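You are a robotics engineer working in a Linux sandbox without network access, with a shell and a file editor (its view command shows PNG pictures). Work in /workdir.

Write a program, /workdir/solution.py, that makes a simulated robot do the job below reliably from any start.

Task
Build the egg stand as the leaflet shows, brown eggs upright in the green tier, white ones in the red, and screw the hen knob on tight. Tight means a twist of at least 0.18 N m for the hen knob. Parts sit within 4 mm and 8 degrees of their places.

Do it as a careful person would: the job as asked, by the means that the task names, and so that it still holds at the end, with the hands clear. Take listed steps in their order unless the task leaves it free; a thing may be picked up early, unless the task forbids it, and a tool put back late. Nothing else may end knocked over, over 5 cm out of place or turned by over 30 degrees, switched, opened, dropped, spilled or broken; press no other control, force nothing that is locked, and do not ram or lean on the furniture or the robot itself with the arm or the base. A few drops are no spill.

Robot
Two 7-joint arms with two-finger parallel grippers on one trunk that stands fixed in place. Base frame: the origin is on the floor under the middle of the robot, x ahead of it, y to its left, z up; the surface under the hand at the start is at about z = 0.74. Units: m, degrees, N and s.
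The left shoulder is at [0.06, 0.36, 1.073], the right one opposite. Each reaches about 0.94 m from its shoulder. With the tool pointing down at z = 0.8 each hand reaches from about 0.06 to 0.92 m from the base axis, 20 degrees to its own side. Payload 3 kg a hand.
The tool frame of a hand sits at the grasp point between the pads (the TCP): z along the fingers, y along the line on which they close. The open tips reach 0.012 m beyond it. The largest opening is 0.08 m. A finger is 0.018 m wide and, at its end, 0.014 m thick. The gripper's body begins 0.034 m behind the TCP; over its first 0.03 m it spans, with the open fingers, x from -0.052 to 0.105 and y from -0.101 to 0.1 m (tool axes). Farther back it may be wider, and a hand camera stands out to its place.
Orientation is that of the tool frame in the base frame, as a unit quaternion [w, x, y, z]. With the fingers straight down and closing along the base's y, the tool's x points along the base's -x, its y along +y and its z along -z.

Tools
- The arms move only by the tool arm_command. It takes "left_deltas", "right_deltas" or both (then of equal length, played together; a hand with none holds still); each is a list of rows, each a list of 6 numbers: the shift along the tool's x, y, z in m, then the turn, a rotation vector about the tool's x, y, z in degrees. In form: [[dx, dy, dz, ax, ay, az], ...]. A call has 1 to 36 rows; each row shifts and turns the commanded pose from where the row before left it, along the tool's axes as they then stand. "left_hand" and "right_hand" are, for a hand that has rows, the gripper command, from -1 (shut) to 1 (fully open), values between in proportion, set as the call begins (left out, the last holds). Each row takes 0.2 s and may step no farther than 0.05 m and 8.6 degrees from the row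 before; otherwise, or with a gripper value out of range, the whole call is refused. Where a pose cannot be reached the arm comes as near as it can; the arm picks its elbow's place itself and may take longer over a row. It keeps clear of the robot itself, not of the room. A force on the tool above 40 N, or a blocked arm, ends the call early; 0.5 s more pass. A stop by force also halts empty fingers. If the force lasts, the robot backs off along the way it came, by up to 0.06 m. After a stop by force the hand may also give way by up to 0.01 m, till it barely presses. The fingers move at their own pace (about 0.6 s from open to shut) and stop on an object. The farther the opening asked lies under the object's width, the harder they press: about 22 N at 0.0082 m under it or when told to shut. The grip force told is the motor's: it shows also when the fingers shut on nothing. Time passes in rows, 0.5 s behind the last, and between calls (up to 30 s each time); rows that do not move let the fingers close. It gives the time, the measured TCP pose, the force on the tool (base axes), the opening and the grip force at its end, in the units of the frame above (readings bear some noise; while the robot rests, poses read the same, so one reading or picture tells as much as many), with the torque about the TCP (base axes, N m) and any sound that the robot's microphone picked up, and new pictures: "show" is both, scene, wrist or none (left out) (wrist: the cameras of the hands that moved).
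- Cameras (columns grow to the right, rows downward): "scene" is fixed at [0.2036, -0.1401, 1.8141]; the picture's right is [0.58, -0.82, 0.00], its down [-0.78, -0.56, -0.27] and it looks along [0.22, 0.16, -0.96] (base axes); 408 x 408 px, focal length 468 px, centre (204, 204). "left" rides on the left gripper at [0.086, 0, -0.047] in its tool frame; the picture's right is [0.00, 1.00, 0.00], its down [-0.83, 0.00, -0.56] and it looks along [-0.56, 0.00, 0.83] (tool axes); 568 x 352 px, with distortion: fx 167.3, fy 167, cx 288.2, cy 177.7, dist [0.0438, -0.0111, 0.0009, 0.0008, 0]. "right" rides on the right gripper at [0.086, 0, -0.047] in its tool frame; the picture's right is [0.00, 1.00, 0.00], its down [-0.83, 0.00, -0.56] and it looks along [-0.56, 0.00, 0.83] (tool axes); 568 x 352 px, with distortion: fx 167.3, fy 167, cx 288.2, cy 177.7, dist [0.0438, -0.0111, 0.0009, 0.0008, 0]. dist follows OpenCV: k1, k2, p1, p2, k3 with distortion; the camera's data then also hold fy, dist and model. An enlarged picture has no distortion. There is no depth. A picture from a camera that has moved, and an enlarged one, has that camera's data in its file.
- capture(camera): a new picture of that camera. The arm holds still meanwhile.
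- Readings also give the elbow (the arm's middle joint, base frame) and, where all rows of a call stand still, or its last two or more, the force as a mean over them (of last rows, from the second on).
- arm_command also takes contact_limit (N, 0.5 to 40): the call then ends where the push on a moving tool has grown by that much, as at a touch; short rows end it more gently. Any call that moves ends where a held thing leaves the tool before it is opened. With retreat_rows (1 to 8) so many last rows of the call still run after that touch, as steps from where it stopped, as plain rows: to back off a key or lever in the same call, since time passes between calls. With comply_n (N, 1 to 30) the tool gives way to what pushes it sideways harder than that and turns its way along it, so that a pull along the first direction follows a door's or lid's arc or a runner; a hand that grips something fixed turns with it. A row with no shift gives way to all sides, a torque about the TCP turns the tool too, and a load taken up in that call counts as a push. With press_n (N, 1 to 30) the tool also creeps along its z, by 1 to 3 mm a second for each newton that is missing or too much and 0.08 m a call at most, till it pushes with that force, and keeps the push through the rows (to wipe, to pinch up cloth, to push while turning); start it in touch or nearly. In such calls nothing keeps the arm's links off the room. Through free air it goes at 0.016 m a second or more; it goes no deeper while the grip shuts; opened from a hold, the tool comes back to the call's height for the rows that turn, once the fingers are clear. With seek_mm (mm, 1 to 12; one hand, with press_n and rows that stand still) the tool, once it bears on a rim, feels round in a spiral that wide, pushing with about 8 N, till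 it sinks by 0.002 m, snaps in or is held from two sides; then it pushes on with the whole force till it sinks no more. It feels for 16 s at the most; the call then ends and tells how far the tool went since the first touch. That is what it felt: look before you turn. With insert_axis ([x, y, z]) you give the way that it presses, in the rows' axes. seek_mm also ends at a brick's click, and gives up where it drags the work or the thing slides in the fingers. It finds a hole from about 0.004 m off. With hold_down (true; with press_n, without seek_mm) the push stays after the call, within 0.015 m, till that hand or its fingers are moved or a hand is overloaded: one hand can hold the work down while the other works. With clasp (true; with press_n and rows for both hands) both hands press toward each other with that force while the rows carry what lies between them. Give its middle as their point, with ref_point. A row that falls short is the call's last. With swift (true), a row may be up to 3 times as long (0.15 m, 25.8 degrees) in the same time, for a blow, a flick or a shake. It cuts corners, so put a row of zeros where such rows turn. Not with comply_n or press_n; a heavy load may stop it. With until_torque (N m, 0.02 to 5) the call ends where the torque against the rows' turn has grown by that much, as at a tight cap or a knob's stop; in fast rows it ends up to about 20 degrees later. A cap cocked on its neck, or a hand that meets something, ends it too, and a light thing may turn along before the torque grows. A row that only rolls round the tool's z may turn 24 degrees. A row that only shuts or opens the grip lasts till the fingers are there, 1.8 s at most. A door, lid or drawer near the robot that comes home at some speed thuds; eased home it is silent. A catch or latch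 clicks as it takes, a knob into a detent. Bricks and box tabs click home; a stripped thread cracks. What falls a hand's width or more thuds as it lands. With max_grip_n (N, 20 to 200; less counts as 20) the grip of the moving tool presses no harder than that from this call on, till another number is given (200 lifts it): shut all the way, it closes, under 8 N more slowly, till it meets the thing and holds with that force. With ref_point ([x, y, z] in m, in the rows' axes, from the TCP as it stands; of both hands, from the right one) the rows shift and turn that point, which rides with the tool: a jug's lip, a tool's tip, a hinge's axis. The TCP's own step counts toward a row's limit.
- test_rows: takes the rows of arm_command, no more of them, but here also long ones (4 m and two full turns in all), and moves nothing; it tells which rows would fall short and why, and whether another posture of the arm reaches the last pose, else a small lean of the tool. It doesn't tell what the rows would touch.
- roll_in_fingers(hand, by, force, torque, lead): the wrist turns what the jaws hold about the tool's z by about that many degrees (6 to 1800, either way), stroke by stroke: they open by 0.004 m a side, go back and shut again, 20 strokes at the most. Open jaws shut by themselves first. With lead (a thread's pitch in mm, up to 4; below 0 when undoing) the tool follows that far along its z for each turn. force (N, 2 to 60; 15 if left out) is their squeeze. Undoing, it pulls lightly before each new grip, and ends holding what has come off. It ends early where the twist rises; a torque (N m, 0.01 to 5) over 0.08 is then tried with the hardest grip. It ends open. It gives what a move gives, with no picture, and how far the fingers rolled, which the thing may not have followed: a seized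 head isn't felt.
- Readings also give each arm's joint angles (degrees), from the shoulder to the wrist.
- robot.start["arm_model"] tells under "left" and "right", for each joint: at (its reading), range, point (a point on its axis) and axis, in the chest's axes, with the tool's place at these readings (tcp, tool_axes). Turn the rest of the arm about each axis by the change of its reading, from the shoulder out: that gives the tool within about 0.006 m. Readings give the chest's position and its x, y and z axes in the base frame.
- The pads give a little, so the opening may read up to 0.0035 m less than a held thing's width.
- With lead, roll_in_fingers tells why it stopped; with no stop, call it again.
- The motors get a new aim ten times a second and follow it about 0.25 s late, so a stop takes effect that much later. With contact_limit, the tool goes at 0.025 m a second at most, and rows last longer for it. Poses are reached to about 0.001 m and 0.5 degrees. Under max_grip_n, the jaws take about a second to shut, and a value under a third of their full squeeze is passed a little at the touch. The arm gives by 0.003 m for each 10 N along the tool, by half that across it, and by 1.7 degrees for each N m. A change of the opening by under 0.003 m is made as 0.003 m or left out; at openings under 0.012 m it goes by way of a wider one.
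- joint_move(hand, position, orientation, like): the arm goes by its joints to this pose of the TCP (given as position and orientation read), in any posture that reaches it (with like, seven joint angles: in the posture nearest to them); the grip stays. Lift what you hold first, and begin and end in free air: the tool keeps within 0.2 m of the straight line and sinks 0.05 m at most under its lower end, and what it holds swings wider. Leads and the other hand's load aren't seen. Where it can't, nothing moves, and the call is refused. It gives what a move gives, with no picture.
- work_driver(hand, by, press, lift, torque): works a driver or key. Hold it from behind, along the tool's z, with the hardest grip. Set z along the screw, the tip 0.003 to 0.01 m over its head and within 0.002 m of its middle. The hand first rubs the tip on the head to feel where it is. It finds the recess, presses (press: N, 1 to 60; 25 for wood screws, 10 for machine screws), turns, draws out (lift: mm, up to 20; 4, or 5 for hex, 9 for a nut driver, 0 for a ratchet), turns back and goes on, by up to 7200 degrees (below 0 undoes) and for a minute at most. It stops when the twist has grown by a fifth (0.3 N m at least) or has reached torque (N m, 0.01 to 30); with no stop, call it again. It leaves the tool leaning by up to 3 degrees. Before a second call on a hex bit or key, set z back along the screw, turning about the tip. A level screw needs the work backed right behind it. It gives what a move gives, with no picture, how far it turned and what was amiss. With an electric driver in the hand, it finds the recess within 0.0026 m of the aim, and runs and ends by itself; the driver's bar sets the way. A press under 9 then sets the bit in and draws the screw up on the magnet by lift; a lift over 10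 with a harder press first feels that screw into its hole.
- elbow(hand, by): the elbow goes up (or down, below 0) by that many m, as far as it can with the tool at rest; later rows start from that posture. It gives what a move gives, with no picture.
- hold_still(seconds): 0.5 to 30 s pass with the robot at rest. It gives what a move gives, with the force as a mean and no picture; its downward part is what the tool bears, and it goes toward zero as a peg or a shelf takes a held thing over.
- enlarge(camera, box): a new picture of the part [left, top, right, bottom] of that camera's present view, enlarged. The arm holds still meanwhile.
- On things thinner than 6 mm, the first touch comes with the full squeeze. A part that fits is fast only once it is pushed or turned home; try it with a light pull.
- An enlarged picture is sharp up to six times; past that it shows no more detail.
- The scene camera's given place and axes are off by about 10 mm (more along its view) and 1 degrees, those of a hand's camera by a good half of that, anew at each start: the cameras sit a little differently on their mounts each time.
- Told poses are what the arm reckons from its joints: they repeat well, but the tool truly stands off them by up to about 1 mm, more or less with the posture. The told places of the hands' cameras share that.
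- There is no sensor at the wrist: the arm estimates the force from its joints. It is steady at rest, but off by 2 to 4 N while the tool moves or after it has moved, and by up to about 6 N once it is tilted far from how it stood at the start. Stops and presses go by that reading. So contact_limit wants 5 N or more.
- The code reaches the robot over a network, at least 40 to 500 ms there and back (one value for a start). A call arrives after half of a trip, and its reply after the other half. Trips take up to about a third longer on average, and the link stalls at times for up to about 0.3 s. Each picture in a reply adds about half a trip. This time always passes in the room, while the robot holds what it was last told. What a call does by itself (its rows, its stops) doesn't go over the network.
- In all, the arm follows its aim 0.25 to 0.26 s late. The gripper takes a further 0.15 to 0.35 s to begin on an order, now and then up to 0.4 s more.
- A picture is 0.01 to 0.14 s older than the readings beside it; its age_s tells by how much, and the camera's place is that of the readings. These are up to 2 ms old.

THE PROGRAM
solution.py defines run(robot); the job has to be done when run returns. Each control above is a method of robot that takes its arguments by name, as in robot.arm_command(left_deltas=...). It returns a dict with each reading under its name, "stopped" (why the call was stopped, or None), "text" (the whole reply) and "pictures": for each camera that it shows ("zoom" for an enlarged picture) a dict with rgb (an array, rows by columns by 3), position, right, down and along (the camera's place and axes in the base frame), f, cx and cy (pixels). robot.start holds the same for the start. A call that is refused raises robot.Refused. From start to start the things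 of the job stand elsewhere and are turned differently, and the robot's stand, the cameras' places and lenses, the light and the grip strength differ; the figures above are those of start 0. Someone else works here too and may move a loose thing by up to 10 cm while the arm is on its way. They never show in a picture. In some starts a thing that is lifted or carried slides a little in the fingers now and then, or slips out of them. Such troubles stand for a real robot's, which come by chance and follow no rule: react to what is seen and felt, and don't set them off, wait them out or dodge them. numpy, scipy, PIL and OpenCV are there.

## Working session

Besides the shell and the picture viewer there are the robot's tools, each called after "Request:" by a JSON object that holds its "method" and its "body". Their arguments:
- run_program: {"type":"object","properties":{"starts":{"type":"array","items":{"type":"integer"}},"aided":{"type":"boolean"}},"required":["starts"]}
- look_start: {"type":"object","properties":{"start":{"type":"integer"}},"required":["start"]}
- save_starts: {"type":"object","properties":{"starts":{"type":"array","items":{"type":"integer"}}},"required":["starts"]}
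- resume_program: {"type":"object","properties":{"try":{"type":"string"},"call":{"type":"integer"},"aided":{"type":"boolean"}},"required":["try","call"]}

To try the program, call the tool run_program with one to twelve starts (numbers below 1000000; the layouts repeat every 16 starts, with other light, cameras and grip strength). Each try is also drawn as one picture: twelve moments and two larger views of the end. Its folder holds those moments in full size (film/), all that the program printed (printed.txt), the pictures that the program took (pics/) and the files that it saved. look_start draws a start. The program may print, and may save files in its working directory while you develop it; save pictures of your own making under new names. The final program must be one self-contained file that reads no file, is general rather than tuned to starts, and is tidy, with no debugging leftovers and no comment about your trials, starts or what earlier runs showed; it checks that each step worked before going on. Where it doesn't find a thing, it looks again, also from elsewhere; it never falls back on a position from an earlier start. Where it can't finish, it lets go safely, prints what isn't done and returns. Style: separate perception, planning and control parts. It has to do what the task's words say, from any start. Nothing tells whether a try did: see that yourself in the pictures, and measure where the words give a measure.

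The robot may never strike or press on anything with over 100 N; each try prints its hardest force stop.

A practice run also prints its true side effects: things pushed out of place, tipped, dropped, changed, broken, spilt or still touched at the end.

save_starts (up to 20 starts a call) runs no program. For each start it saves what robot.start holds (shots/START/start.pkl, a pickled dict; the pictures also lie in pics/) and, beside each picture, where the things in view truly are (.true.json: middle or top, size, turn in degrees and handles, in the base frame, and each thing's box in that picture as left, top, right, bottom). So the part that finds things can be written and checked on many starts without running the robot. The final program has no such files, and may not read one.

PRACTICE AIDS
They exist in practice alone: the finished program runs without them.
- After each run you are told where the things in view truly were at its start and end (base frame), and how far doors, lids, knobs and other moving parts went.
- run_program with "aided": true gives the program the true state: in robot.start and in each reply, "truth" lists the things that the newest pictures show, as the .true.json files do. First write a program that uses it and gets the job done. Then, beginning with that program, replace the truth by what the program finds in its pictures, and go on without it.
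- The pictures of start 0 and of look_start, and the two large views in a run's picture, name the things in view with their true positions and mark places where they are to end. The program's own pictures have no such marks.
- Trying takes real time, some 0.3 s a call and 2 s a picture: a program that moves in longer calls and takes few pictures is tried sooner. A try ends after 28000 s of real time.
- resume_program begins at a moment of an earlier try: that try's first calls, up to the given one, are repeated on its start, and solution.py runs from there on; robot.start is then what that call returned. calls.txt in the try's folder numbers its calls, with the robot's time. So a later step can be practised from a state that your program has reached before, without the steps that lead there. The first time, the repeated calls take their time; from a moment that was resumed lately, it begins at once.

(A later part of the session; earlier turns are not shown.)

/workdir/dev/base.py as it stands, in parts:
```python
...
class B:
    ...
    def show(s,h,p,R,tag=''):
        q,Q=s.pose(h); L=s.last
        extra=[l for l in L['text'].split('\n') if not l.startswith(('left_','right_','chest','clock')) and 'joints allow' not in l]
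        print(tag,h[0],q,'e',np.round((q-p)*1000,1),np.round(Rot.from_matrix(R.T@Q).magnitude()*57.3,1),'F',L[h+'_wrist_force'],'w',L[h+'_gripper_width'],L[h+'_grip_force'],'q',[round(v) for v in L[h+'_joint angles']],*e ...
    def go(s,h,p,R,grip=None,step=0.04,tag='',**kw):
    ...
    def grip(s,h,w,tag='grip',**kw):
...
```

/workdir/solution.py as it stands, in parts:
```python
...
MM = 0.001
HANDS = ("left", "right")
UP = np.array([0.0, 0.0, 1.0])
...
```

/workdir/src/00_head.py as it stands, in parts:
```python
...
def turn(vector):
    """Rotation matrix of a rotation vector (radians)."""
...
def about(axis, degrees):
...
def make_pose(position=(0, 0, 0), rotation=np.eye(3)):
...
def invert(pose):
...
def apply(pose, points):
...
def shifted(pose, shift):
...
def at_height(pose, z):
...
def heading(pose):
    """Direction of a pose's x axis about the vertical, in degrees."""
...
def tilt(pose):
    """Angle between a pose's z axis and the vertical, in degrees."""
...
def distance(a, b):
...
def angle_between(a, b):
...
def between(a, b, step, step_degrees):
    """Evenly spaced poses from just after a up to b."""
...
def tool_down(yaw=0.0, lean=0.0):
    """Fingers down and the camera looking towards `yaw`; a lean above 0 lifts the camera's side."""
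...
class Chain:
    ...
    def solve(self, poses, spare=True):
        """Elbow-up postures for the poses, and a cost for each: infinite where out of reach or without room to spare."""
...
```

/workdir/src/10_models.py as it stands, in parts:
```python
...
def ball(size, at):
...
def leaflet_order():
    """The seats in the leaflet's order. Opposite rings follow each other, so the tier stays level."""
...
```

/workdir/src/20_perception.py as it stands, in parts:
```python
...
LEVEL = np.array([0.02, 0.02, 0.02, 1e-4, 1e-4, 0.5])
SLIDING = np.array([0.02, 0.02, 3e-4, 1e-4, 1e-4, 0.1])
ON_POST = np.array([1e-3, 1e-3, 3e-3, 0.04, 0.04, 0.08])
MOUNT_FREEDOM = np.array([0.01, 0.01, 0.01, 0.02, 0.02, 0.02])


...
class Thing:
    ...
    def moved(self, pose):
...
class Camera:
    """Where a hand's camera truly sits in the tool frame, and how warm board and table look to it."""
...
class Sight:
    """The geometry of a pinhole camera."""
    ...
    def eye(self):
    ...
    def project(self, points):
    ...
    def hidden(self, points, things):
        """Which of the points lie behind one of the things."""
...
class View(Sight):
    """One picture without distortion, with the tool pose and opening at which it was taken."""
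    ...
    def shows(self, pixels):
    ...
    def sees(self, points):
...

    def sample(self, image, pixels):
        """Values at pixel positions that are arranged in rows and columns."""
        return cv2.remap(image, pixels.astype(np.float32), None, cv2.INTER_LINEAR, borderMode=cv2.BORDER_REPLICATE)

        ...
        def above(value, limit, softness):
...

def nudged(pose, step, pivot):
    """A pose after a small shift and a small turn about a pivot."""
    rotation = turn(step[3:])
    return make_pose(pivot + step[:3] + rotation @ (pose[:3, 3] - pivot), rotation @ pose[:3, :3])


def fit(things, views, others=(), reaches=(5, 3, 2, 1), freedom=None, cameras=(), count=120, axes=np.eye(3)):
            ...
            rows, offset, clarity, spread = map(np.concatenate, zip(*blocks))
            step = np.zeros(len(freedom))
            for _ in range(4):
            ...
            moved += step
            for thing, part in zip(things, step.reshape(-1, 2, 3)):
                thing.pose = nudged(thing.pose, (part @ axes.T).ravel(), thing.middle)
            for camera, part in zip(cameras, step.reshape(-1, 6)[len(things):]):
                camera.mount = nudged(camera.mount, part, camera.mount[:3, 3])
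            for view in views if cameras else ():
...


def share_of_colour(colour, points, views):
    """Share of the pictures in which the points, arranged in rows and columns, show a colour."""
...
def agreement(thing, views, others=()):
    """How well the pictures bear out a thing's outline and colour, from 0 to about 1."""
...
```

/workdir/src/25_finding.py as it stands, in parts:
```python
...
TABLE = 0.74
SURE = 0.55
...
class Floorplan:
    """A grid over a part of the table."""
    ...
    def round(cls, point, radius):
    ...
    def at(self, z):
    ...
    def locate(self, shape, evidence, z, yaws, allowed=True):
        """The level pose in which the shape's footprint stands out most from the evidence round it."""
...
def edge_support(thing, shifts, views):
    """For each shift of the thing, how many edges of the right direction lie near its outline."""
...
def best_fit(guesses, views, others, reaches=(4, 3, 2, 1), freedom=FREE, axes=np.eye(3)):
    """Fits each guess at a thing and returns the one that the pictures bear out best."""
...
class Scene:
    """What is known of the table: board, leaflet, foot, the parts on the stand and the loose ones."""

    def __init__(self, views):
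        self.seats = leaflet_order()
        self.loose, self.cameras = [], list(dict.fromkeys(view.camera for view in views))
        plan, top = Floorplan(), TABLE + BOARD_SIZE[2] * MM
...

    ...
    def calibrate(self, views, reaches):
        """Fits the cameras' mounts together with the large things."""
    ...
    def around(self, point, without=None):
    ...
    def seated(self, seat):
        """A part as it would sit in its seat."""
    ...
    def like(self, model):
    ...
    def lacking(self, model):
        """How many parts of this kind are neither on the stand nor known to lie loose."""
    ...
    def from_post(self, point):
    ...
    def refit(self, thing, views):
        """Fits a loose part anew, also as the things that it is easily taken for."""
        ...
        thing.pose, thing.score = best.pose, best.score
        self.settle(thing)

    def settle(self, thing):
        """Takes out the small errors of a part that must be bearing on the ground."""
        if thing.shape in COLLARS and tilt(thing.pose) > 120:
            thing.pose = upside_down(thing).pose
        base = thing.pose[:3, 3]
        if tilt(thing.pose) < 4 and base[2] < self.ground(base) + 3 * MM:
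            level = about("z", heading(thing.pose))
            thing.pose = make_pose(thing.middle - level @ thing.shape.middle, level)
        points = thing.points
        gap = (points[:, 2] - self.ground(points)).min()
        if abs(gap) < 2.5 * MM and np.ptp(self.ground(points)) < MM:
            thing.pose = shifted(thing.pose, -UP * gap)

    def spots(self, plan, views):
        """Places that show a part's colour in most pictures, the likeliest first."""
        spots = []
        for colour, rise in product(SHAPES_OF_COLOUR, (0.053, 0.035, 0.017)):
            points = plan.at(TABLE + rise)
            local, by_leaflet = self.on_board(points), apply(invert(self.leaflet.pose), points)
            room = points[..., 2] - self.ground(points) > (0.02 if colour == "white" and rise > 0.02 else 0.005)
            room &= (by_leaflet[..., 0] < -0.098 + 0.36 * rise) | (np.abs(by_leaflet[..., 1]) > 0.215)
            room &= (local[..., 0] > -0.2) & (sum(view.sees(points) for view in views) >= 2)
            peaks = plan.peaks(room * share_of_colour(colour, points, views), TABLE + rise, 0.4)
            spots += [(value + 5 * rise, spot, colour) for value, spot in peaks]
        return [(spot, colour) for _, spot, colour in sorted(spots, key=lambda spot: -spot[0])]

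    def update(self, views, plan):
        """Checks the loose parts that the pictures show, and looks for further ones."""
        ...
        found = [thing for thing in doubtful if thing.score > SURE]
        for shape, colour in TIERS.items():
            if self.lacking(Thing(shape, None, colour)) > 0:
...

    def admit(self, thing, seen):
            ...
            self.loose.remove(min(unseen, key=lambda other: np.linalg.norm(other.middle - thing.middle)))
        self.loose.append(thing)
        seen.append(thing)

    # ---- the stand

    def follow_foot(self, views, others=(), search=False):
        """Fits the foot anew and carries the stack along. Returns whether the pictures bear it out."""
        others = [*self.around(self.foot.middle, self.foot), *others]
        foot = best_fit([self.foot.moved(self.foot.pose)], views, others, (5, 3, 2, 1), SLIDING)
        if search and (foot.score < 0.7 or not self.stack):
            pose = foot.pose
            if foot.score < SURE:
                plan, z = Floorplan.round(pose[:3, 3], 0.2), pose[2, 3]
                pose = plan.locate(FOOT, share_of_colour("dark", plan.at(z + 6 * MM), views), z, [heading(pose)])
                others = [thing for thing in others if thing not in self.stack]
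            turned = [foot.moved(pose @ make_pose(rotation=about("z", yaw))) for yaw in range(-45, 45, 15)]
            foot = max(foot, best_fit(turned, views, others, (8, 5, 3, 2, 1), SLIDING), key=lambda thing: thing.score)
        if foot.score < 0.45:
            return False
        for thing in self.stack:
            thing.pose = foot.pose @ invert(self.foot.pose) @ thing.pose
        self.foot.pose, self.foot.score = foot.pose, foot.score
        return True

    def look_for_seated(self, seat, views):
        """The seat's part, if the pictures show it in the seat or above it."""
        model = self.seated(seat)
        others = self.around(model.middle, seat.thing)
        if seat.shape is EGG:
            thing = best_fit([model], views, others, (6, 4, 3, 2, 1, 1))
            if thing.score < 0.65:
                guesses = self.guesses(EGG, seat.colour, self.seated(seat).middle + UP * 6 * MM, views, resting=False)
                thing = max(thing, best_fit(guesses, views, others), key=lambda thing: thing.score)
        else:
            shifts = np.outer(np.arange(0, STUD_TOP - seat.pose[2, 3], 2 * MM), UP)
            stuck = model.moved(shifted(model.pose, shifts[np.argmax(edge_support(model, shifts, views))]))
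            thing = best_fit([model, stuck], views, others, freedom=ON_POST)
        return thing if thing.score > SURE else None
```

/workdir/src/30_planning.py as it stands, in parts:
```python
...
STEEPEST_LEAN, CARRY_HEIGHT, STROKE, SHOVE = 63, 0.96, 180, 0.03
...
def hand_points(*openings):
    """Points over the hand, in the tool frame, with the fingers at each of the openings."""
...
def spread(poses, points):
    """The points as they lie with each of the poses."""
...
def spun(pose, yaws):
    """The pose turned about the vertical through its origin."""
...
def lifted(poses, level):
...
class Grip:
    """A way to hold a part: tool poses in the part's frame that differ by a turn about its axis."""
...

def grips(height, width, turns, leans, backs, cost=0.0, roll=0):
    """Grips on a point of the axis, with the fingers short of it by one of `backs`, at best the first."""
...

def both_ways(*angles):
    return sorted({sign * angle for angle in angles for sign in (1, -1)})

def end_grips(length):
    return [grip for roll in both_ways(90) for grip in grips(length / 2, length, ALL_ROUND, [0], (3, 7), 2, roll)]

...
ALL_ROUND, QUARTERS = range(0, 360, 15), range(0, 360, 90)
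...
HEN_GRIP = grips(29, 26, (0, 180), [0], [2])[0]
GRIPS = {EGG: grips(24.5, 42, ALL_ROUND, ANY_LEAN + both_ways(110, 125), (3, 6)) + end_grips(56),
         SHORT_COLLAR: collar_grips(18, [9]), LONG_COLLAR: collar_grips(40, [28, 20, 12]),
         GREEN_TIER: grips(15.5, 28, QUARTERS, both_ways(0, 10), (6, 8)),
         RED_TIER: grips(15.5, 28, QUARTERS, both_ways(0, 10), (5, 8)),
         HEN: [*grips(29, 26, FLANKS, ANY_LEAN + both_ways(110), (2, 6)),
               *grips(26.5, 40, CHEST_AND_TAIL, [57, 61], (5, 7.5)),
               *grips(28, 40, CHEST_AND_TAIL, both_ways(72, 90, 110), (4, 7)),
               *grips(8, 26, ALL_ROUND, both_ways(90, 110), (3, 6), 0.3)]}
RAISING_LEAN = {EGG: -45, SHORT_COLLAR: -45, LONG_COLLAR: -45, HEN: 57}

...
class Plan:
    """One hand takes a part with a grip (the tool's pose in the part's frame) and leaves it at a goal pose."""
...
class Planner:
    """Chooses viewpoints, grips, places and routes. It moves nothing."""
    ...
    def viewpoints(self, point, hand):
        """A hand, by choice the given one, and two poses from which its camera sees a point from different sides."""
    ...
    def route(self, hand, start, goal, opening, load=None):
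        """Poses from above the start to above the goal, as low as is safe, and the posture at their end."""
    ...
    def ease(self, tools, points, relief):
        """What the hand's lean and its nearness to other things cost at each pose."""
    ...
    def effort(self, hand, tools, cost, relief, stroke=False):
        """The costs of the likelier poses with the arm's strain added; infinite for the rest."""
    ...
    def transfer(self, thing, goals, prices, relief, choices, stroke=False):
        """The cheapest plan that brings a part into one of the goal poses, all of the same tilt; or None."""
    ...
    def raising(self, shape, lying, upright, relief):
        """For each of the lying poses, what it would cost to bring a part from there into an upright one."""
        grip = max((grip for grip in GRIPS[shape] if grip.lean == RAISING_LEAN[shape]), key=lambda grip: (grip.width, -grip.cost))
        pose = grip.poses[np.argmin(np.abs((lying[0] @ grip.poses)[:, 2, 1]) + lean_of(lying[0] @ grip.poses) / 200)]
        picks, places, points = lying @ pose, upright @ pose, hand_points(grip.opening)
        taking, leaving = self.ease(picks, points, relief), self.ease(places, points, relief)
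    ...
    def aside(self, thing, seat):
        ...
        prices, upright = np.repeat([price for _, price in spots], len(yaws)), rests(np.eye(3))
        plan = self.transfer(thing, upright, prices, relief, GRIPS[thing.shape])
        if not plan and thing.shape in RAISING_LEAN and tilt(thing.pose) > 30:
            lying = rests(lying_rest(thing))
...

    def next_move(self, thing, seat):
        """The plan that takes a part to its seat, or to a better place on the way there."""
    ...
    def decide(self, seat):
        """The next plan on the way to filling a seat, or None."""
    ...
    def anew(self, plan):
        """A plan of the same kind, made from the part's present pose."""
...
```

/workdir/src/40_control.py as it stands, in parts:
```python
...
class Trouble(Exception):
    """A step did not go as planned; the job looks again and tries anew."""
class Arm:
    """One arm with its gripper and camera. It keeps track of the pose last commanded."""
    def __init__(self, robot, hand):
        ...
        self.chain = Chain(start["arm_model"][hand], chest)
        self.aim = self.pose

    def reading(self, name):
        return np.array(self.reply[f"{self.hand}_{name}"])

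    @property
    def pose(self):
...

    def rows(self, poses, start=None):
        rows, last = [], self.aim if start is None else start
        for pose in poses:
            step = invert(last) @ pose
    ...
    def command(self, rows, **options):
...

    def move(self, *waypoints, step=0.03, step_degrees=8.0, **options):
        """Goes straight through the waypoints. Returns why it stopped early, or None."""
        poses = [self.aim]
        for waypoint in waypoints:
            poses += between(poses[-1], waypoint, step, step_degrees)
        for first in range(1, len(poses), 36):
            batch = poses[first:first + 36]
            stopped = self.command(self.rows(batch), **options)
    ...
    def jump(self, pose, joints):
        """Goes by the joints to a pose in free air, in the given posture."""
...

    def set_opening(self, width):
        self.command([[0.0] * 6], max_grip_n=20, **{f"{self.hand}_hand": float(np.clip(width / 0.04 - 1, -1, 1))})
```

```bash
cd /workdir && python - <<'EOF'
p='/workdir/src/30_planning.py'; s=open(p).read()
old=s[s.index('def grips('):s.index('def both_ways')]
new='''def grips(height, width, turns, leans, backs, cost=0.0, roll=0, ahead=0):
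    """Grips on a point of the part, with the fingers short of it by one of `backs`, at best the first."""
    point = np.array([ahead, 0, height]) * MM
    return [Grip(np.array([make_pose(point, about("z", spin) @ about("x", roll) @ tool_down(0, lean))
                           @ make_pose(-UP * back * MM) for spin in turns]), lean + roll, width * MM, (width + room) * MM,
                 cost + min(abs(lean), 60) / 50 + abs(back - backs[0]) / 5 + (16 - room) / 10)
            for lean, back, room in product(leans, backs, (16, 9))]


'''
s=s.replace(old,new)
s=s.replace('''def end_grips(length):
    return [grip for roll in both_ways(90) for grip in grips(length / 2, length, ALL_ROUND, [0], (3, 7), 2, roll)]''','''def end_grips(length, cost=2, ahead=0):
    return [grip for roll in both_ways(90) for grip in grips(length / 2, length, ALL_ROUND, [0], (3, 7), cost, roll, ahead)]''')
s=s.replace('''both_ways(90, 110), (3, 6), 0.3)]}''','''both_ways(90, 110), (3, 6), 0.3), *end_grips(58, 4, 9)]}''')
s=s.replace('''        grip = max((grip for grip in GRIPS[shape] if grip.lean == RAISING_LEAN[shape]), key=lambda grip: (grip.width, -grip.cost))
''','''        grip = max((grip for grip in GRIPS[shape] if grip.lean == RAISING_LEAN[shape]),
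                   key=lambda grip: (grip.width, -grip.cost))
''')
s=s.replace('''        plan = self.transfer(thing, upright, prices, relief, GRIPS[thing.shape])
''','''        onward = np.zeros(len(upright))
        if thing.shape is HEN:
            tools = np.concatenate([upright @ pose for pose in HEN_GRIP.poses])
            onward = self.ease(tools, hand_points(HEN_GRIP.opening), later).reshape(2, -1).min(0)
        plan = self.transfer(thing, upright, prices + onward, relief, GRIPS[thing.shape])
''')
open(p,'w').write(s)

p='/workdir/src/20_perception.py'; s=open(p).read()
s=s.replace('''SLIDING = np.array([0.02, 0.02, 3e-4, 1e-4, 1e-4, 0.1])
''','''SLIDING = np.array([0.02, 0.02, 3e-4, 1e-4, 1e-4, 0.1])
SHIFTING = np.array([0.02, 0.02, 1e-4, 1e-4, 1e-4, 1e-4])
IN_HAND = np.array([2e-3, 5e-4, 3e-3, 0.03, 0.03, 0.06])
''')
s=s.replace('''                thing.pose = nudged(thing.pose, (part @ axes.T).ravel(), thing.middle)
''','''                shift, swing, axis = *(part @ axes.T), thing.pose[:3, 2]
                thing.pose = nudged(thing.pose, shift, swing - (thing.shape in ROUND) * (swing @ axis) * axis, thing.middle)
''')
s=s.replace('''            for camera, part in zip(cameras, step.reshape(-1, 6)[len(things):]):
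                camera.mount = nudged(camera.mount, part, camera.mount[:3, 3])''','''            for camera, part in zip(cameras, step.reshape(-1, 2, 3)[len(things):]):
                camera.mount = nudged(camera.mount, *part, camera.mount[:3, 3])''')
s=s.replace('''def nudged(pose, step, pivot):
    """A pose after a small shift and a small turn about a pivot."""
    rotation = turn(step[3:])
    return make_pose(pivot + step[:3] + rotation''','''def nudged(pose, shift, swing, pivot):
    """A pose after a small shift and a small turn about a pivot."""
    rotation = turn(swing)
    return make_pose(pivot + shift + rotation''')
s=s.replace('''    def sample(self, image, pixels):''','''    def exposed(self, thing, others):
        """The share of a thing that is in the picture and behind none of the others."""
        points = thing.points[::len(thing.shape.points) // 30]
        return np.mean(self.sees(points) & ~self.hidden(points, [other for other in others if other is not thing]))

    def sample(self, image, pixels):''')
open(p,'w').write(s)

p='/workdir/src/25_finding.py'; s=open(p).read()
old=s[s.index('    def update(self, views, plan):'):s.index('        for shape, colour in TIERS.items():')]
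new='''    def in_sight(self, thing, views):
        others = [other for other in self.around(thing.middle) if other is not self.board]
        return sum(view.exposed(thing, others) > 0.65 for view in views) >= 2

    @property
    def complete(self):
        return len(self.stack) + len(self.loose) == len(self.seats)

    def update(self, views, plan):
        """Checks the loose parts that the pictures show, and looks for those that are lacking."""
        seen = [thing for thing in self.loose if self.in_sight(thing, views)]
        for thing in seen:
            self.refit(thing, views)
        doubtful = [thing for thing in seen if thing.score < 0.65]
        self.loose = [thing for thing in self.loose if thing not in doubtful]
        if self.complete:
            return
        found = [thing for thing in doubtful if thing.score > SURE]
'''
s=s.replace(old,new)
s=s.replace('''        self.loose.append(thing)
        seen.append(thing)
''','''        self.settle(thing)
        self.loose.append(thing)
        seen.append(thing)

    def confirm(self, thing, view, earlier):
        """Refines a part's pose with a close picture. Returns whether the part still is where it was."""
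        others = self.around(thing.middle, thing)
        closer = best_fit([thing.moved(thing.pose)], [view, *earlier], others, (3, 2, 1, 1))
        self.settle(closer)
        if agreement(closer, [view], others) < 0.45 or np.linalg.norm(closer.middle - thing.middle) > 4 * MM:
            return False
        thing.pose = closer.pose
        return True

    def find_in_hand(self, load, view):
        """A held part as the picture shows it, in the tool frame; or None."""
        def slid(shift, degrees):
            return load.moved(view.tool @ make_pose(shift, about("y", degrees)) @ load.pose)

        axes, others = view.tool[:3, :3], self.around(view.tool[:3, 3])
        best = best_fit([slid(0, 0)], [view], others, (3, 2, 1, 1), IN_HAND, axes)
        if best.score < 0.7:
            guesses = [slid(-axes[2] * drop * MM, degrees) for drop, degrees in product((0, 5, 10), (-16, -8, 0, 8, 16))]
            wider = best_fit(guesses, [view], others, (4, 3, 2, 1), 2 * IN_HAND, axes)
            best = wider if wider.score > best.score + 0.05 else best
        return best.moved(invert(view.tool) @ best.pose) if best.score > 0.45 else None
''')
old=s[s.index('    def follow_foot('):]
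new='''    def follow_foot(self, views, others=(), search=False):
        """Fits the foot anew and carries the stack along. Returns whether the pictures bear it out."""
        others = [*self.around(self.foot.middle, self.foot), *others]
        foot = best_fit([self.foot.moved(self.foot.pose)], views, others, (4, 3, 2, 1), SHIFTING)
        steady = foot.score > 0.5 and distance(foot.pose, self.foot.pose) < 3 * MM
        if search and not (steady and self.stack):
            pose, others = foot.pose, [thing for thing in others if thing not in self.stack]
            if foot.score < 0.6:
                plan, z = Floorplan.round(pose[:3, 3], 0.2), pose[2, 3]
                pose = plan.locate(FOOT, share_of_colour("dark", plan.at(z + 6 * MM), views), z, [heading(pose)])
            foot = max(foot, self.fit_foot(pose, views, others), key=lambda thing: thing.score)
            steady = foot.score > 0.45
        if steady:
            for thing in self.stack:
                thing.pose = foot.pose @ invert(self.foot.pose) @ thing.pose
            self.foot.pose, self.foot.score = foot.pose, foot.score
        return steady

    def fit_foot(self, pose, views, others):
        """The foot near a pose, with the heading that its square post, or a tier on it, shows."""
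        turned = [self.foot.moved(pose @ make_pose(rotation=about("z", yaw))) for yaw in range(-45, 45, 15)]
        foot = best_fit(turned, views, others, (8, 5, 3, 2, 1), SLIDING)
        tiers = [seat for seat in self.seats if seat.thing and seat.shape in TIERS]
        if tiers:
            turned = [Thing(tiers[-1].shape, foot.pose @ make_pose(rotation=about("z", yaw)) @ tiers[-1].pose)
                      for yaw in range(-45, 45, 6)]
            tier = best_fit(turned, views, others, freedom=ON_POST)
            foot.pose = make_pose(foot.pose[:3, 3], about("z", heading(tier.pose)))
            foot.score = max(foot.score, tier.score)
        return foot

    def follow_tier(self, seat, views, others=()):
        tier = seat.thing
        fitted = best_fit([tier.moved(tier.pose)], views, [*self.around(tier.middle, tier), *others], freedom=ON_POST)
        if fitted.score > 0.5 and tilt(fitted.pose) < 5:
            tier.pose = fitted.pose

    def look_for_seated(self, seat, views):
        """The seat's part, if the pictures show it in the seat or above it."""
        model = self.seated(seat)
        others = self.around(model.middle, seat.thing)
        if seat.shape is EGG:
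            thing = best_fit([(seat.thing or model).moved((seat.thing or model).pose)], views, others, (5, 4, 3, 2, 1, 1))
            if thing.score < 0.65:
                guesses = self.guesses(EGG, seat.colour, model.middle + UP * 6 * MM, views, resting=False)
                thing = max(thing, best_fit(guesses, views, others), key=lambda thing: thing.score)
        else:
            shifts = np.outer(np.arange(0, STUD_TOP - seat.pose[2, 3], 2 * MM), UP)
            guesses = [model.moved(model.pose)]
            for yaw in range(0, 360, 20) if seat.shape is HEN else [0]:
                guess = model.moved(model.pose @ make_pose(rotation=about("z", yaw)))
                support = edge_support(guess, shifts, views)
                guesses.append(Thing(seat.shape, shifted(guess.pose, shifts[np.argmax(support)]), seat.colour, support.max()))
            guesses[1:] = sorted(guesses[1:], key=lambda guess: -guess.score)[:3]
            thing = best_fit(guesses, views, others, freedom=ON_POST * (1, 1, 1, 1, 1, 4 if seat.shape is HEN else 1))
        return thing if thing.score > 0.5 else None

    def sits(self, thing, seat):
        """Whether a part is in its seat. The hen counts as soon as it stands on the stud."""
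        offset = thing.middle - self.seated(seat).middle
        if seat.shape is HEN:
            return self.from_post(thing.pose[:3, 3]) < 3 * MM and -3 * MM < offset[2] < 11 * MM and tilt(thing.pose) < 8
        if seat.shape is EGG:
            return np.linalg.norm(offset[:2]) < 3.2 * MM and abs(offset[2]) < 5 * MM and tilt(thing.pose) < 5.5
        return np.linalg.norm(offset) < 3.5 * MM

    def review_stand(self, views):
        """Checks the tiers, the eggs and the first empty seat. What sits badly counts as loose again."""
        for seat in self.seats:
            filled = bool(seat.thing)
            if filled and seat.shape in TIERS:
                self.follow_tier(seat, views)
            elif not filled or (seat.shape in (EGG, HEN) and self.in_sight(seat.thing, views)):
                middle = self.seated(seat).middle
                self.loose = [thing for thing in self.loose if thing not in self.like(seat)
                              or np.linalg.norm((thing.middle - middle)[:2]) > 0.015]
                thing = self.look_for_seated(seat, views) if filled or seat is self.served else None
                seat.thing = thing if thing and self.sits(thing, seat) else None
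                if thing and not seat.thing:
                    self.loose.append(thing)
'''
s=s.replace(old,new)
s=s.replace('''            elif not filled or (seat.shape in (EGG, HEN) and self.in_sight(seat.thing, views)):''','''            elif seat is served or (filled and seat.shape in (EGG, HEN) and self.in_sight(seat.thing, views)):''')
s=s.replace('''                thing = self.look_for_seated(seat, views) if filled or seat is self.served else None
''','''                thing = self.look_for_seated(seat, views)
''')
s=s.replace('''    def review_stand(self, views):
        """Checks the tiers, the eggs and the first empty seat.''','''    def review_stand(self, views, served):
        """Checks the tiers, the eggs and the seat last served.''')
open(p,'w').write(s)

p='/workdir/src/40_control.py'; s=open(p).read()
s=s.replace('''        self.aim = self.pose

    def reading''','''        self.aim = self.pose
        self.lens = start["pictures"][hand]
        axes = Rotation.from_matrix(np.column_stack([self.lens[name] for name in ("right", "down", "along")]))
        self.camera = Camera(invert(self.pose) @ make_pose(self.lens["position"], axes.as_matrix()))

    def reading''')
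s=s.replace('''    def rows(self, poses, start=None):
        rows, last = [], self.aim if start is None else start
''','''    def photograph(self, points=None):
        """A picture from the hand's camera: the whole one, or the part that holds the points, enlarged."""
        if points is None:
            picture = self.robot.capture(camera=self.hand)["pictures"][self.hand]
        else:
            lens, size = self.lens, np.array(self.lens["rgb"].shape[1::-1])
            rays = Sight(self.pose @ self.camera.mount, 1.0).project(points)
            rays *= 1 + lens["dist"][0] * np.minimum((rays ** 2).sum(1, keepdims=True), 2)
            pixels = np.clip(rays * lens["f"] + (lens["cx"], lens["cy"]), 0, size)
            half = size / 2 * np.clip((np.ptp(pixels, axis=0) / size).max(), 0.18, 0.98)
            middle = np.clip((pixels.min(0) + pixels.max(0)) / 2, half, size - half)
            box = [int(value) for value in (*(middle - half), *(middle + half))]
            picture = self.robot.enlarge(camera=self.hand, box=box)["pictures"]["zoom"]
        return View(picture, self.camera, self.pose, self.opening)

    def rows(self, poses):
        rows, last = [], self.aim
''')
s=s.replace('''    def move(self, *waypoints, step=0.03, step_degrees=8.0, **options):
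        """Goes straight through the waypoints. Returns why it stopped early, or None."""
        poses = [self.aim]
        for waypoint in waypoints:
            poses += between(poses[-1], waypoint, step, step_degrees)
''','''    def move(self, *waypoints, step=0.03, step_degrees=8.0, **options):
        """Goes straight through the waypoints. Returns why it stopped early, or None."""
        poses = [self.aim]
        for waypoint in waypoints:
            if distance(poses[-1], waypoint) > 0.1 * MM or angle_between(poses[-1], waypoint) > 0.1:
                poses += between(poses[-1], waypoint, step, step_degrees)
''')
old=s[s.index('    def set_opening('):]
new='''    def go(self, *waypoints, **options):
        stopped = self.move(*waypoints, **options)
        if stopped:
            raise Trouble(f"the {self.hand} hand was stopped: {stopped}")

    def lower(self, goal, force, slack):
        """Feels its way down to a pose. Returns whether it came within `slack` of it before it bore on something."""
        last = np.inf
        while self.move(goal, step=0.005, contact_limit=force):
            short = self.pose[2, 3] - goal[2, 3]
            if short < slack or short > last - 3 * MM or self.opening < 3 * MM:
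                return short < slack
            last = short
            self.move(shifted(goal, UP * (short + 4 * MM)))
        return True

    def set_opening(self, width):
        """Opens the fingers to a width; with 0, shuts them with the gentlest grip."""
        self.command([[0.0] * 6], max_grip_n=20, **{f"{self.hand}_hand": float(np.clip(width / 0.04 - 1, -1, 1))})

    def press(self, force, **options):
        self.command([[0.0] * 6] * 8, press_n=force, **options)
        self.aim = at_height(self.aim, self.pose[2, 3])

    def twist(self):
        """The torque with which the hand turns what it holds about the vertical, clockwise."""
        self.reply = self.robot.hold_still(seconds=1.0)
        return float(self.reading("ft_torque")[2])

    def screw(self, axis, degrees, step_degrees, **options):
        """Turns clockwise about a vertical through a point, sinking with the thread. Returns why it stopped early."""
        start, count = self.aim, round(abs(degrees) / step_degrees)
        lead = THREAD_PITCH * (degrees > 0)
        poses = [nudged(start, -UP * lead * angle / 360, -UP * np.radians(angle), axis)
                 for angle in np.linspace(0, degrees, count + 1)[1:]]
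        return self.move(*poses, step_degrees=step_degrees + 1, **options)
'''
s=s.replace(old,new)
open(p,'w').write(s)
EOF
cat > src/50_job.py <<'EOF'


# ======================================================================================
# The job
# ======================================================================================

# Where each hand first looks from (position, yaw, lean), and where it waits.
SURVEY = {"right": [((0.40, -0.20, 1.02), 0, 10), ((0.55, -0.25, 1.02), 70, 0), ((0.62, -0.05, 1.03), 0, 25),
                    ((0.52, 0.05, 1.02), -45, 0), ((0.40, 0.10, 1.02), 10, -10)],
          "left": [((0.40, 0.42, 1.02), 0, 10), ((0.55, 0.45, 1.02), -70, 0), ((0.62, 0.25, 1.03), 0, 25),
                   ((0.52, 0.20, 1.02), 70, 0), ((0.42, 0.12, 1.02), 0, -10)]}
PARKING = {"left": make_pose((0.36, 0.48, 1.12), tool_down()), "right": make_pose((0.36, -0.45, 1.12), tool_down())}
SEARCH_GRIDS = ([(x, y) for x in (-0.08, 0.14) for y in (-0.33, -0.11, 0.11, 0.33)],
                [(x, y) for x in (-0.13, 0.03, 0.19) for y in (-0.44, -0.22, 0, 0.22, 0.44)])
OPEN, HOVER = 0.08, 0.06
MOST_MOVES, MOST_TROUBLES = 50, 25
TIGHT = 0.27  # N m, with room to spare over the twist that is asked for.


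def globe(point, radius):
    """Points that span a flattened ball."""
    return point + np.array([*(about("z", yaw)[:, 0] * radius for yaw in range(0, 360, 45)), UP * min(radius, 0.035)])


class Job:
    """Builds the stand part by part: look, plan, move, check. One hand works while the other waits."""

    def __init__(self, robot):
        self.arms = {hand: Arm(robot, hand) for hand in HANDS}
        self.arm = self.arms["left"]
        self.scene = self.planner = None
        self.load = self.taken_at = self.served = self.last_seen = None
        self.tight = False

    # ---- getting about

    def travel(self, goal):
        """Takes the hand, and what it holds, to a pose by way of a safe height."""
        arm = self.arm
        path, joints = self.planner.route(arm.hand, arm.aim, goal, arm.opening, self.load)
        if not path:
            raise Trouble(f"no free way for the {arm.hand} hand")
        if self.load:
            arm.go(*path, goal)
        else:
            arm.go(path[0], step=0.04)
            arm.jump(path[-1], joints)
            arm.go(goal, step=0.04)

    def use(self, hand):
        if hand != self.arm.hand:
            self.travel(PARKING[self.arm.hand])
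            self.arm = self.arms[hand]

    # ---- looking

    def look(self, point, radius, hand=None):
        """Two enlarged pictures, from different sides, of what lies round a point."""
        hand, tools = self.planner.viewpoints(point, hand or self.arm.hand)
        if not hand:
            return []
        self.use(hand)
        if self.arm.opening < OPEN - 5 * MM:
            self.arm.go(lifted(self.arm.aim, CARRY_HEIGHT))
            self.arm.set_opening(OPEN)
        views = []
        for tool in sorted(tools, key=lambda tool: angle_between(tool, self.arm.aim)):
            self.travel(tool)
            views.append(self.arm.photograph(globe(point, radius)))
        return views

    def survey(self):
        """Finds the board, the leaflet and the foot, and learns from them how the cameras sit."""
        views = []
        for arm in self.arms.values():
            arm.go(lifted(arm.aim, 1.08))
            arm.jump(PARKING[arm.hand], arm.chain.solve(PARKING[arm.hand])[0][0])
        for hand, stations in SURVEY.items():
            arm = self.arms[hand]
            for tool in [*(make_pose(position, tool_down(yaw, lean)) for position, yaw, lean in stations), PARKING[hand]]:
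                arm.jump(tool, arm.chain.solve(tool)[0][0])
                if tool is not PARKING[hand]:
                    views.append(arm.photograph())
        self.scene = Scene(views, [self.arms[hand].camera for hand in HANDS])
        self.planner = Planner(self.scene, {hand: arm.chain for hand, arm in self.arms.items()})
        close = [view for hand in HANDS for view in self.look(self.scene.foot.middle, 0.09, hand)]
        self.scene.follow_foot(close, search=True)
        self.scene.calibrate(views + close, (3, 2, 1))
        self.scene.follow_foot(close, search=True)

    def search(self, thorough):
        """Looks for lacking parts: where one was last seen, then all over the board and round it."""
        scene = self.scene
        points = [] if self.last_seen is None else [self.last_seen]
        for grid in SEARCH_GRIDS[:1 + thorough]:
            tiles = [apply(scene.board.pose, (x, y, 0)) for x, y in grid]
            start = self.arm.aim[:3, 3] if self.last_seen is None else self.last_seen
            points += sorted(tiles, key=lambda tile: np.linalg.norm(tile - start))
        for point in points:
            if not scene.complete:
                point = np.append(point[:2], TABLE + 0.025)
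                scene.update(self.look(point, 0.15), Floorplan.round(point, 0.16))
        self.last_seen = None

    def check_stand(self):
        """Looks at the stand, above all at the seat that was served last."""
        scene, seat = self.scene, self.served
        for radius in (0.1, 0.2):
            point = scene.foot.middle if seat is None else (scene.foot.middle + scene.seated(seat).middle) / 2
            views = self.look(point, radius)
            if views and scene.follow_foot(views, search=True):
                if np.linalg.norm(scene.foot.middle - point) < 0.06:
                    scene.review_stand(views, seat)
                    return
        raise Trouble("the stand is not where it was")

    # ---- moving a part

    def approach(self, plan, views):
        """Brings the fingers down to their place at a part, after a last look from just above."""
        arm, thing = self.arm, plan.thing
        self.travel(shifted(thing.pose @ plan.grip, UP * HOVER))
        if not self.scene.confirm(thing, arm.photograph(globe(thing.middle, thing.shape.radius + 0.015)), views):
            raise Trouble("the part is not where it was")
        tool = thing.pose @ plan.grip
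        arm.set_opening(plan.opening)
        arm.go(shifted(tool, UP * (HOVER - 0.01)))
        if not arm.lower(tool, 8, 2.5 * MM):
            raise Trouble("the fingers met something on their way down")
        return tool

    def take(self, plan, views):
        arm, thing = self.arm, plan.thing
        self.taken_at = self.approach(plan, views)
        arm.set_opening(0)
        if not -7 * MM < arm.opening - plan.width < 4 * MM:
            arm.set_opening(plan.opening)
            raise Trouble("the fingers did not shut on the part")
        self.scene.loose.remove(thing)
        self.load = thing.moved(invert(arm.pose) @ thing.pose)
        arm.go(shifted(arm.aim, UP * 0.03), step=0.01)

    def line_up(self, plan):
        """Carries the part over its goal and sees how it lies in the fingers. Returns the tool pose at the goal."""
        arm, scene, seat, goal = self.arm, self.scene, plan.seat, plan.goal
        on_stand = plan.kind == "to_seat"
        rise = scene.foot.pose[2, 3] + STUD_TOP + 0.012 - goal[2, 3] if on_stand and seat.shape is not EGG else 0.04
        self.travel(shifted(goal @ invert(self.load.pose), UP * rise))
        frame = [globe(arm.pose[:3, 3], 0.035), *([globe(scene.foot.pose[:3, 3], 0.05)] if on_stand else [])]
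        view = arm.photograph(np.concatenate(frame))
        load = scene.find_in_hand(self.load, view)
        if not load or angle_between(load.pose, self.load.pose) > 25:
            raise Trouble("the part does not lie in the fingers as it should")
        self.load = load
        if on_stand:
            held, in_seat = [load.moved(arm.pose @ load.pose)], invert(scene.seated(seat).pose) @ goal
            if not scene.follow_foot([view], held):
                raise Trouble("the stand is not where it was")
            if seat.tier:
                scene.follow_tier(seat.tier, [view], held)
            goal = scene.seated(seat).pose @ in_seat
        tool = goal @ invert(load.pose)
        arm.go(shifted(tool, UP * (rise - 0.004)))
        return tool

    def let_go(self, opening):
        arm, load = self.arm, self.load
        part, self.load = load.moved(arm.pose @ load.pose), None
        arm.set_opening(opening)
        self.scene.loose.append(part)
        arm.go(shifted(arm.aim, UP * HOVER), step=0.015)

    def put(self, plan):
        """Lowers the held part to its goal; if it catches on the way, it is lifted and lined up again."""
        arm, on_post = self.arm, plan.kind == "to_seat" and plan.seat.shape is not EGG
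        for _ in range(3):
            tool = self.line_up(plan)
            if plan.kind == "to_seat":
                self.served = plan.seat
            if on_post and plan.seat.shape is HEN:
                done = self.start_hen(tool)
            elif on_post:
                done = arm.lower(tool, 7, max(3 * MM, self.scene.foot.pose[2, 3] + POST_TOP - 6 * MM - plan.goal[2, 3]))
            else:
                done = arm.lower(shifted(tool, -UP * 1.5 * MM), 5, 7 * MM)
            if arm.opening < plan.width / 2:
                raise Trouble("the part slipped out")
            if done:
                return self.let_go(plan.opening)
        raise Trouble(f"the {plan.seat.name} does not go down")

    def shove(self, plan, views):
        shift = plan.goal[:3, 3] - plan.thing.pose[:3, 3]
        tool = self.approach(plan, views)
        self.arm.move(shifted(tool, shift), step=0.005, contact_limit=10)
        plan.thing.pose = shifted(plan.thing.pose, shift * (1 - 0.01 / np.linalg.norm(shift)))
        back = shifted(self.arm.aim, -0.15 * shift)
        self.arm.go(back, shifted(back, UP * HOVER), step=0.015)

    def advance(self, seat):
        """Makes the next move towards filling a seat."""
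        scene = self.scene
        if not scene.complete:
            self.search(thorough=False)
        if not scene.like(seat):
            self.search(thorough=True)
        plan = self.planner.decide(seat) if scene.like(seat) else None
        if not plan:
            for thing in scene.like(seat):
                scene.loose.remove(thing)
            raise Trouble(f"no {seat.name} is found that a hand can take")
        thing = plan.thing
        self.last_seen = thing.middle
        views = self.look(thing.middle, thing.shape.radius + 0.04, plan.hand)
        scene.update(views, Floorplan.round(thing.middle, 0.12))
        if thing in scene.loose and scene.sits(thing, seat):
            scene.loose.remove(thing)
            seat.thing = thing
        plan = self.planner.anew(plan) if thing in scene.loose else None
        if not plan:
            return
        self.use(plan.hand)
        if plan.kind == "shove":
            return self.shove(plan, views)
        self.take(plan, views)
        self.put(plan)
        if plan.kind == "to_seat":
            self.last_seen = plan.goal[:3, 3]
            self.check_stand()

    # ---- the hen

    def start_hen(self, tool):
        """Sets the held hen on the stud and gives it half a turn. Returns whether it went on."""
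        arm, axis = self.arm, self.scene.foot.pose[:3, 3]
        entered = tool[2, 3] + 10 * MM
        arm.lower(shifted(tool, UP * 6 * MM), 7, 0.02)
        arm.press(6)
        if arm.pose[2, 3] > entered:
            arm.press(8, seek_mm=3)
            arm.aim = arm.pose
        if arm.pose[2, 3] > entered:
            return False
        arm.screw((arm.aim @ self.load.pose)[:3, 3], STROKE, 10, until_torque=0.25)
        return True

    def tighten(self):
        """Turns the hen down stroke by stroke till the twist is high enough."""
        arm, scene, seat = self.arm, self.scene, self.scene.seats[-1]
        hen = seat.thing
        plan = self.planner.tightening(hen)
        if not plan:
            raise Trouble("no hand can turn the hen")
        self.use(plan.hand)
        arm = self.arm
        self.approach(plan, [])
        axis, start = hen.pose[:3, 3], arm.aim
        for _ in range(24):
            arm.set_opening(0)
            if arm.opening < plan.width - 7 * MM:
                raise Trouble("the hen is not between the fingers")
            free = arm.twist()
            stopped = arm.screw(axis, STROKE, 10, until_torque=0.25)
            if stopped:
                self.tight = self.pull_tight(axis, free)
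            arm.set_opening(plan.opening)
            if stopped:
                break
            arm.screw(axis, -STROKE, 20)
        arm.go(shifted(arm.aim, UP * HOVER), step=0.015)
        self.check_stand()
        self.tight &= bool(seat.thing) and seat.thing.pose[2, 3] < scene.seated(seat).pose[2, 3] + 2 * MM

    def pull_tight(self, axis, free):
        """Turns on in small steps. Returns whether the twist, over its reading in a free turn, came high enough."""
        for _ in range(8):
            if self.arm.twist() - free > TIGHT:
                return True
            self.arm.screw(axis, 1, 1)
        return False

    # ---- the whole

    def recover(self):
        """Frees the hand, putting back what it holds, and gets clear."""
        arm = self.arm
        arm.aim = arm.pose
        if self.load and arm.opening < 8 * MM:
            self.load, self.last_seen = None, arm.pose[:3, 3]
        if self.load:
            try:
                self.travel(shifted(self.taken_at, UP * 0.04))
                arm.lower(shifted(self.taken_at, -UP * MM), 5, 0.02)
            finally:
                if arm.opening < 8 * MM:
                    self.load, self.last_seen = None, arm.pose[:3, 3]
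                elif distance(arm.pose, self.taken_at) < 0.02:
                    self.let_go(arm.opening + 0.012)
        elif 8 * MM < arm.opening < OPEN - 5 * MM and arm.reading("grip_force") > 8:
            arm.set_opening(arm.opening + 0.012)
        arm.go(lifted(arm.aim, CARRY_HEIGHT), step=0.02)

    def build(self):
        troubles, shaken = 0, False
        for _ in range(MOST_MOVES):
            try:
                if shaken:
                    self.recover()
                    self.check_stand()
                    shaken = False
                seat = next((seat for seat in self.scene.seats if not seat.thing), None)
                if seat:
                    self.advance(seat)
                elif not self.tight:
                    self.tighten()
                else:
                    return
            except Trouble as trouble:
                print(f"Trying again: {trouble}.")
                troubles, shaken = troubles + 1, True
                if troubles > MOST_TROUBLES:
                    return

    def finish(self):
        """Lets go, takes the hand away and tells what is not done."""
        if self.scene:
            try:
                self.recover()
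                self.travel(PARKING[self.arm.hand])
            except Trouble as trouble:
                print(f"The hand could not be cleared: {trouble}.")
        undone = [seat.name for seat in (self.scene.seats if self.scene else leaflet_order()) if not seat.thing]
        if undone or not self.tight:
            print("Not done:", ", ".join([*undone, *([] if self.tight else ["tightening the hen knob"])]))
        else:
            print("The egg stand is built and the hen knob is tight.")


def run(robot):
    job = Job(robot)
    try:
        job.survey()
        job.build()
    except Trouble as trouble:
        print(f"Stopped: {trouble}.")
    job.finish()
EOF
python - <<'EOF'
p='/workdir/src/30_planning.py'; s=open(p).read()
s=s.replace('''    def next_move(self''','''    def tightening(self, hen):
        """The plan for a hand to take the hen where it stands, with a whole stroke of the wrist to spare."""
        relief, tools = self.relief(hen), hen.pose @ HEN_GRIP.poses
        points = spread(spun(np.eye(4), range(0, STROKE + 1, 30)), hand_points(TURNING_OPENING)[::2]).reshape(-1, 3)
        costs = [self.effort(hand, tools, self.ease(tools, points, relief), relief, True) for hand in HANDS]
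        hand, pose = np.unravel_index(np.argmin(costs), (2, 2))
        plan = Plan(HANDS[hand], hen, HEN_GRIP.poses[pose], HEN_GRIP.width, TURNING_OPENING, hen.pose, np.min(costs))
        return plan if np.isfinite(plan.cost) else None

    def next_move(self''')
s=s.replace('RAISING_LEAN = {','TURNING_OPENING = 0.06\nRAISING_LEAN = {')
open(p,'w').write(s)
p='/workdir/src/25_finding.py'; s=open(p).read()
s=s.replace('def __init__(self, views):','def __init__(self, views, cameras):').replace('[], list(dict.fromkeys(view.camera for view in views))','[], cameras')
open(p,'w').write(s)
EOF
grep -n "heard\|ft_torque" runs/011_start0/printed.txt | head -3; tail -28 runs/011_start0/printed.txt | cut -c1-220
```

```text
2 z 0.9264 0.9259 ang 179.9 0.13 0.14 0.18 [1.8, 2.7, 0.2] 0.0248 None
3 z 0.9266 0.9259 ang 179.8 0.09 0.22 0.15 [-0.3, 0.7, -0.6] 0.0248 None
4 z 0.9268 0.9259 ang 179.8 0.06 0.1 0.07 [-1.5, 3.4, 0.1] 0.0248 None
5 z 0.9263 0.9256 ang 180.0 0.0 0.1 0.11 [0.5, 0.8, -3.3] 0.0248 None
6 z 0.9263 0.9259 ang 179.9 0.07 0.06 0.08 [-2.8, 0.5, -1.5] 0.0245 None
7 z 0.9263 0.9258 ang 180.0 0.02 0.05 0.03 [-1.6, 1.8, -4.7] 0.0248 None
8 z 0.9267 0.926 ang 180.0 0.09 0.04 0.04 [-0.6, 0.6, 0.2] 0.0248 None
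9 z 0.9266 0.926 ang 180.0 0.13 0.07 0.05 [-1.4, 0.6, 0.4] 0.0248 None
10 z 0.9265 0.9258 ang 179.9 0.21 0.09 0.08 [-0.1, 1.5, -3.3] 0.0252 None
11 z 0.9262 0.9257 ang 179.9 0.15 0.12 0.09 [-1.1, 1.9, -3.9] 0.0252 None
12 z 0.9263 0.9264 ang 2.3 0.1 0.07 0.05 [0.0, 1.7, -0.8] 0.0252 stopped in row 2 (left hand): the torque grew by the amount asked; the commanded pose is now the measured one
   T hen knob [0.561, 0.136, 0.92] 44.0 0 [0.891, 0.95]
   T egg stand foot [0.561, 0.136, 0.827] -111.0 0 [0.749, 0.905]
more 4.3 0.41 0.42 0.0248 []
more 7.2 0.53 0.47 0.0248 []
[('egg stand foot', -111.0), ('hen knob', 40.0)]
more 10.1 0.57 0.53 0.0256 []
more 13.1 0.5 0.46 0.0256 []
[('egg stand foot', -112.0), ('hen knob', 39.0)]
more 16.1 0.53 0.41 0.0263 []
more 19.3 0.58 0.57 0.0259 []
[('egg stand foot', -112.0), ('hen knob', 39.0)]
more 21.9 0.64 0.64 0.0266 []
more 24.9 0.71 0.65 0.0277 []
[('egg stand foot', -113.0), ('hen knob', 38.0)]
grip l [0.561 0.136 0.926] e [ 0.   0.  -3.3] 25.8 F [0.9, 1.0, 0.0] w 0.0598 0.0 q [18, 12, 6, 127, -2, 41, 39]
[0.01, 0.13, 0.11]
[{'name': 'hen knob', 'centre': [0.56, 0.135, 0.92], 'size': [0.047, 0.027, 0.059], 'yaw': 38.0, 'tilt': 0, 'foot_top_z': [0.891, 0.95]}]
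```

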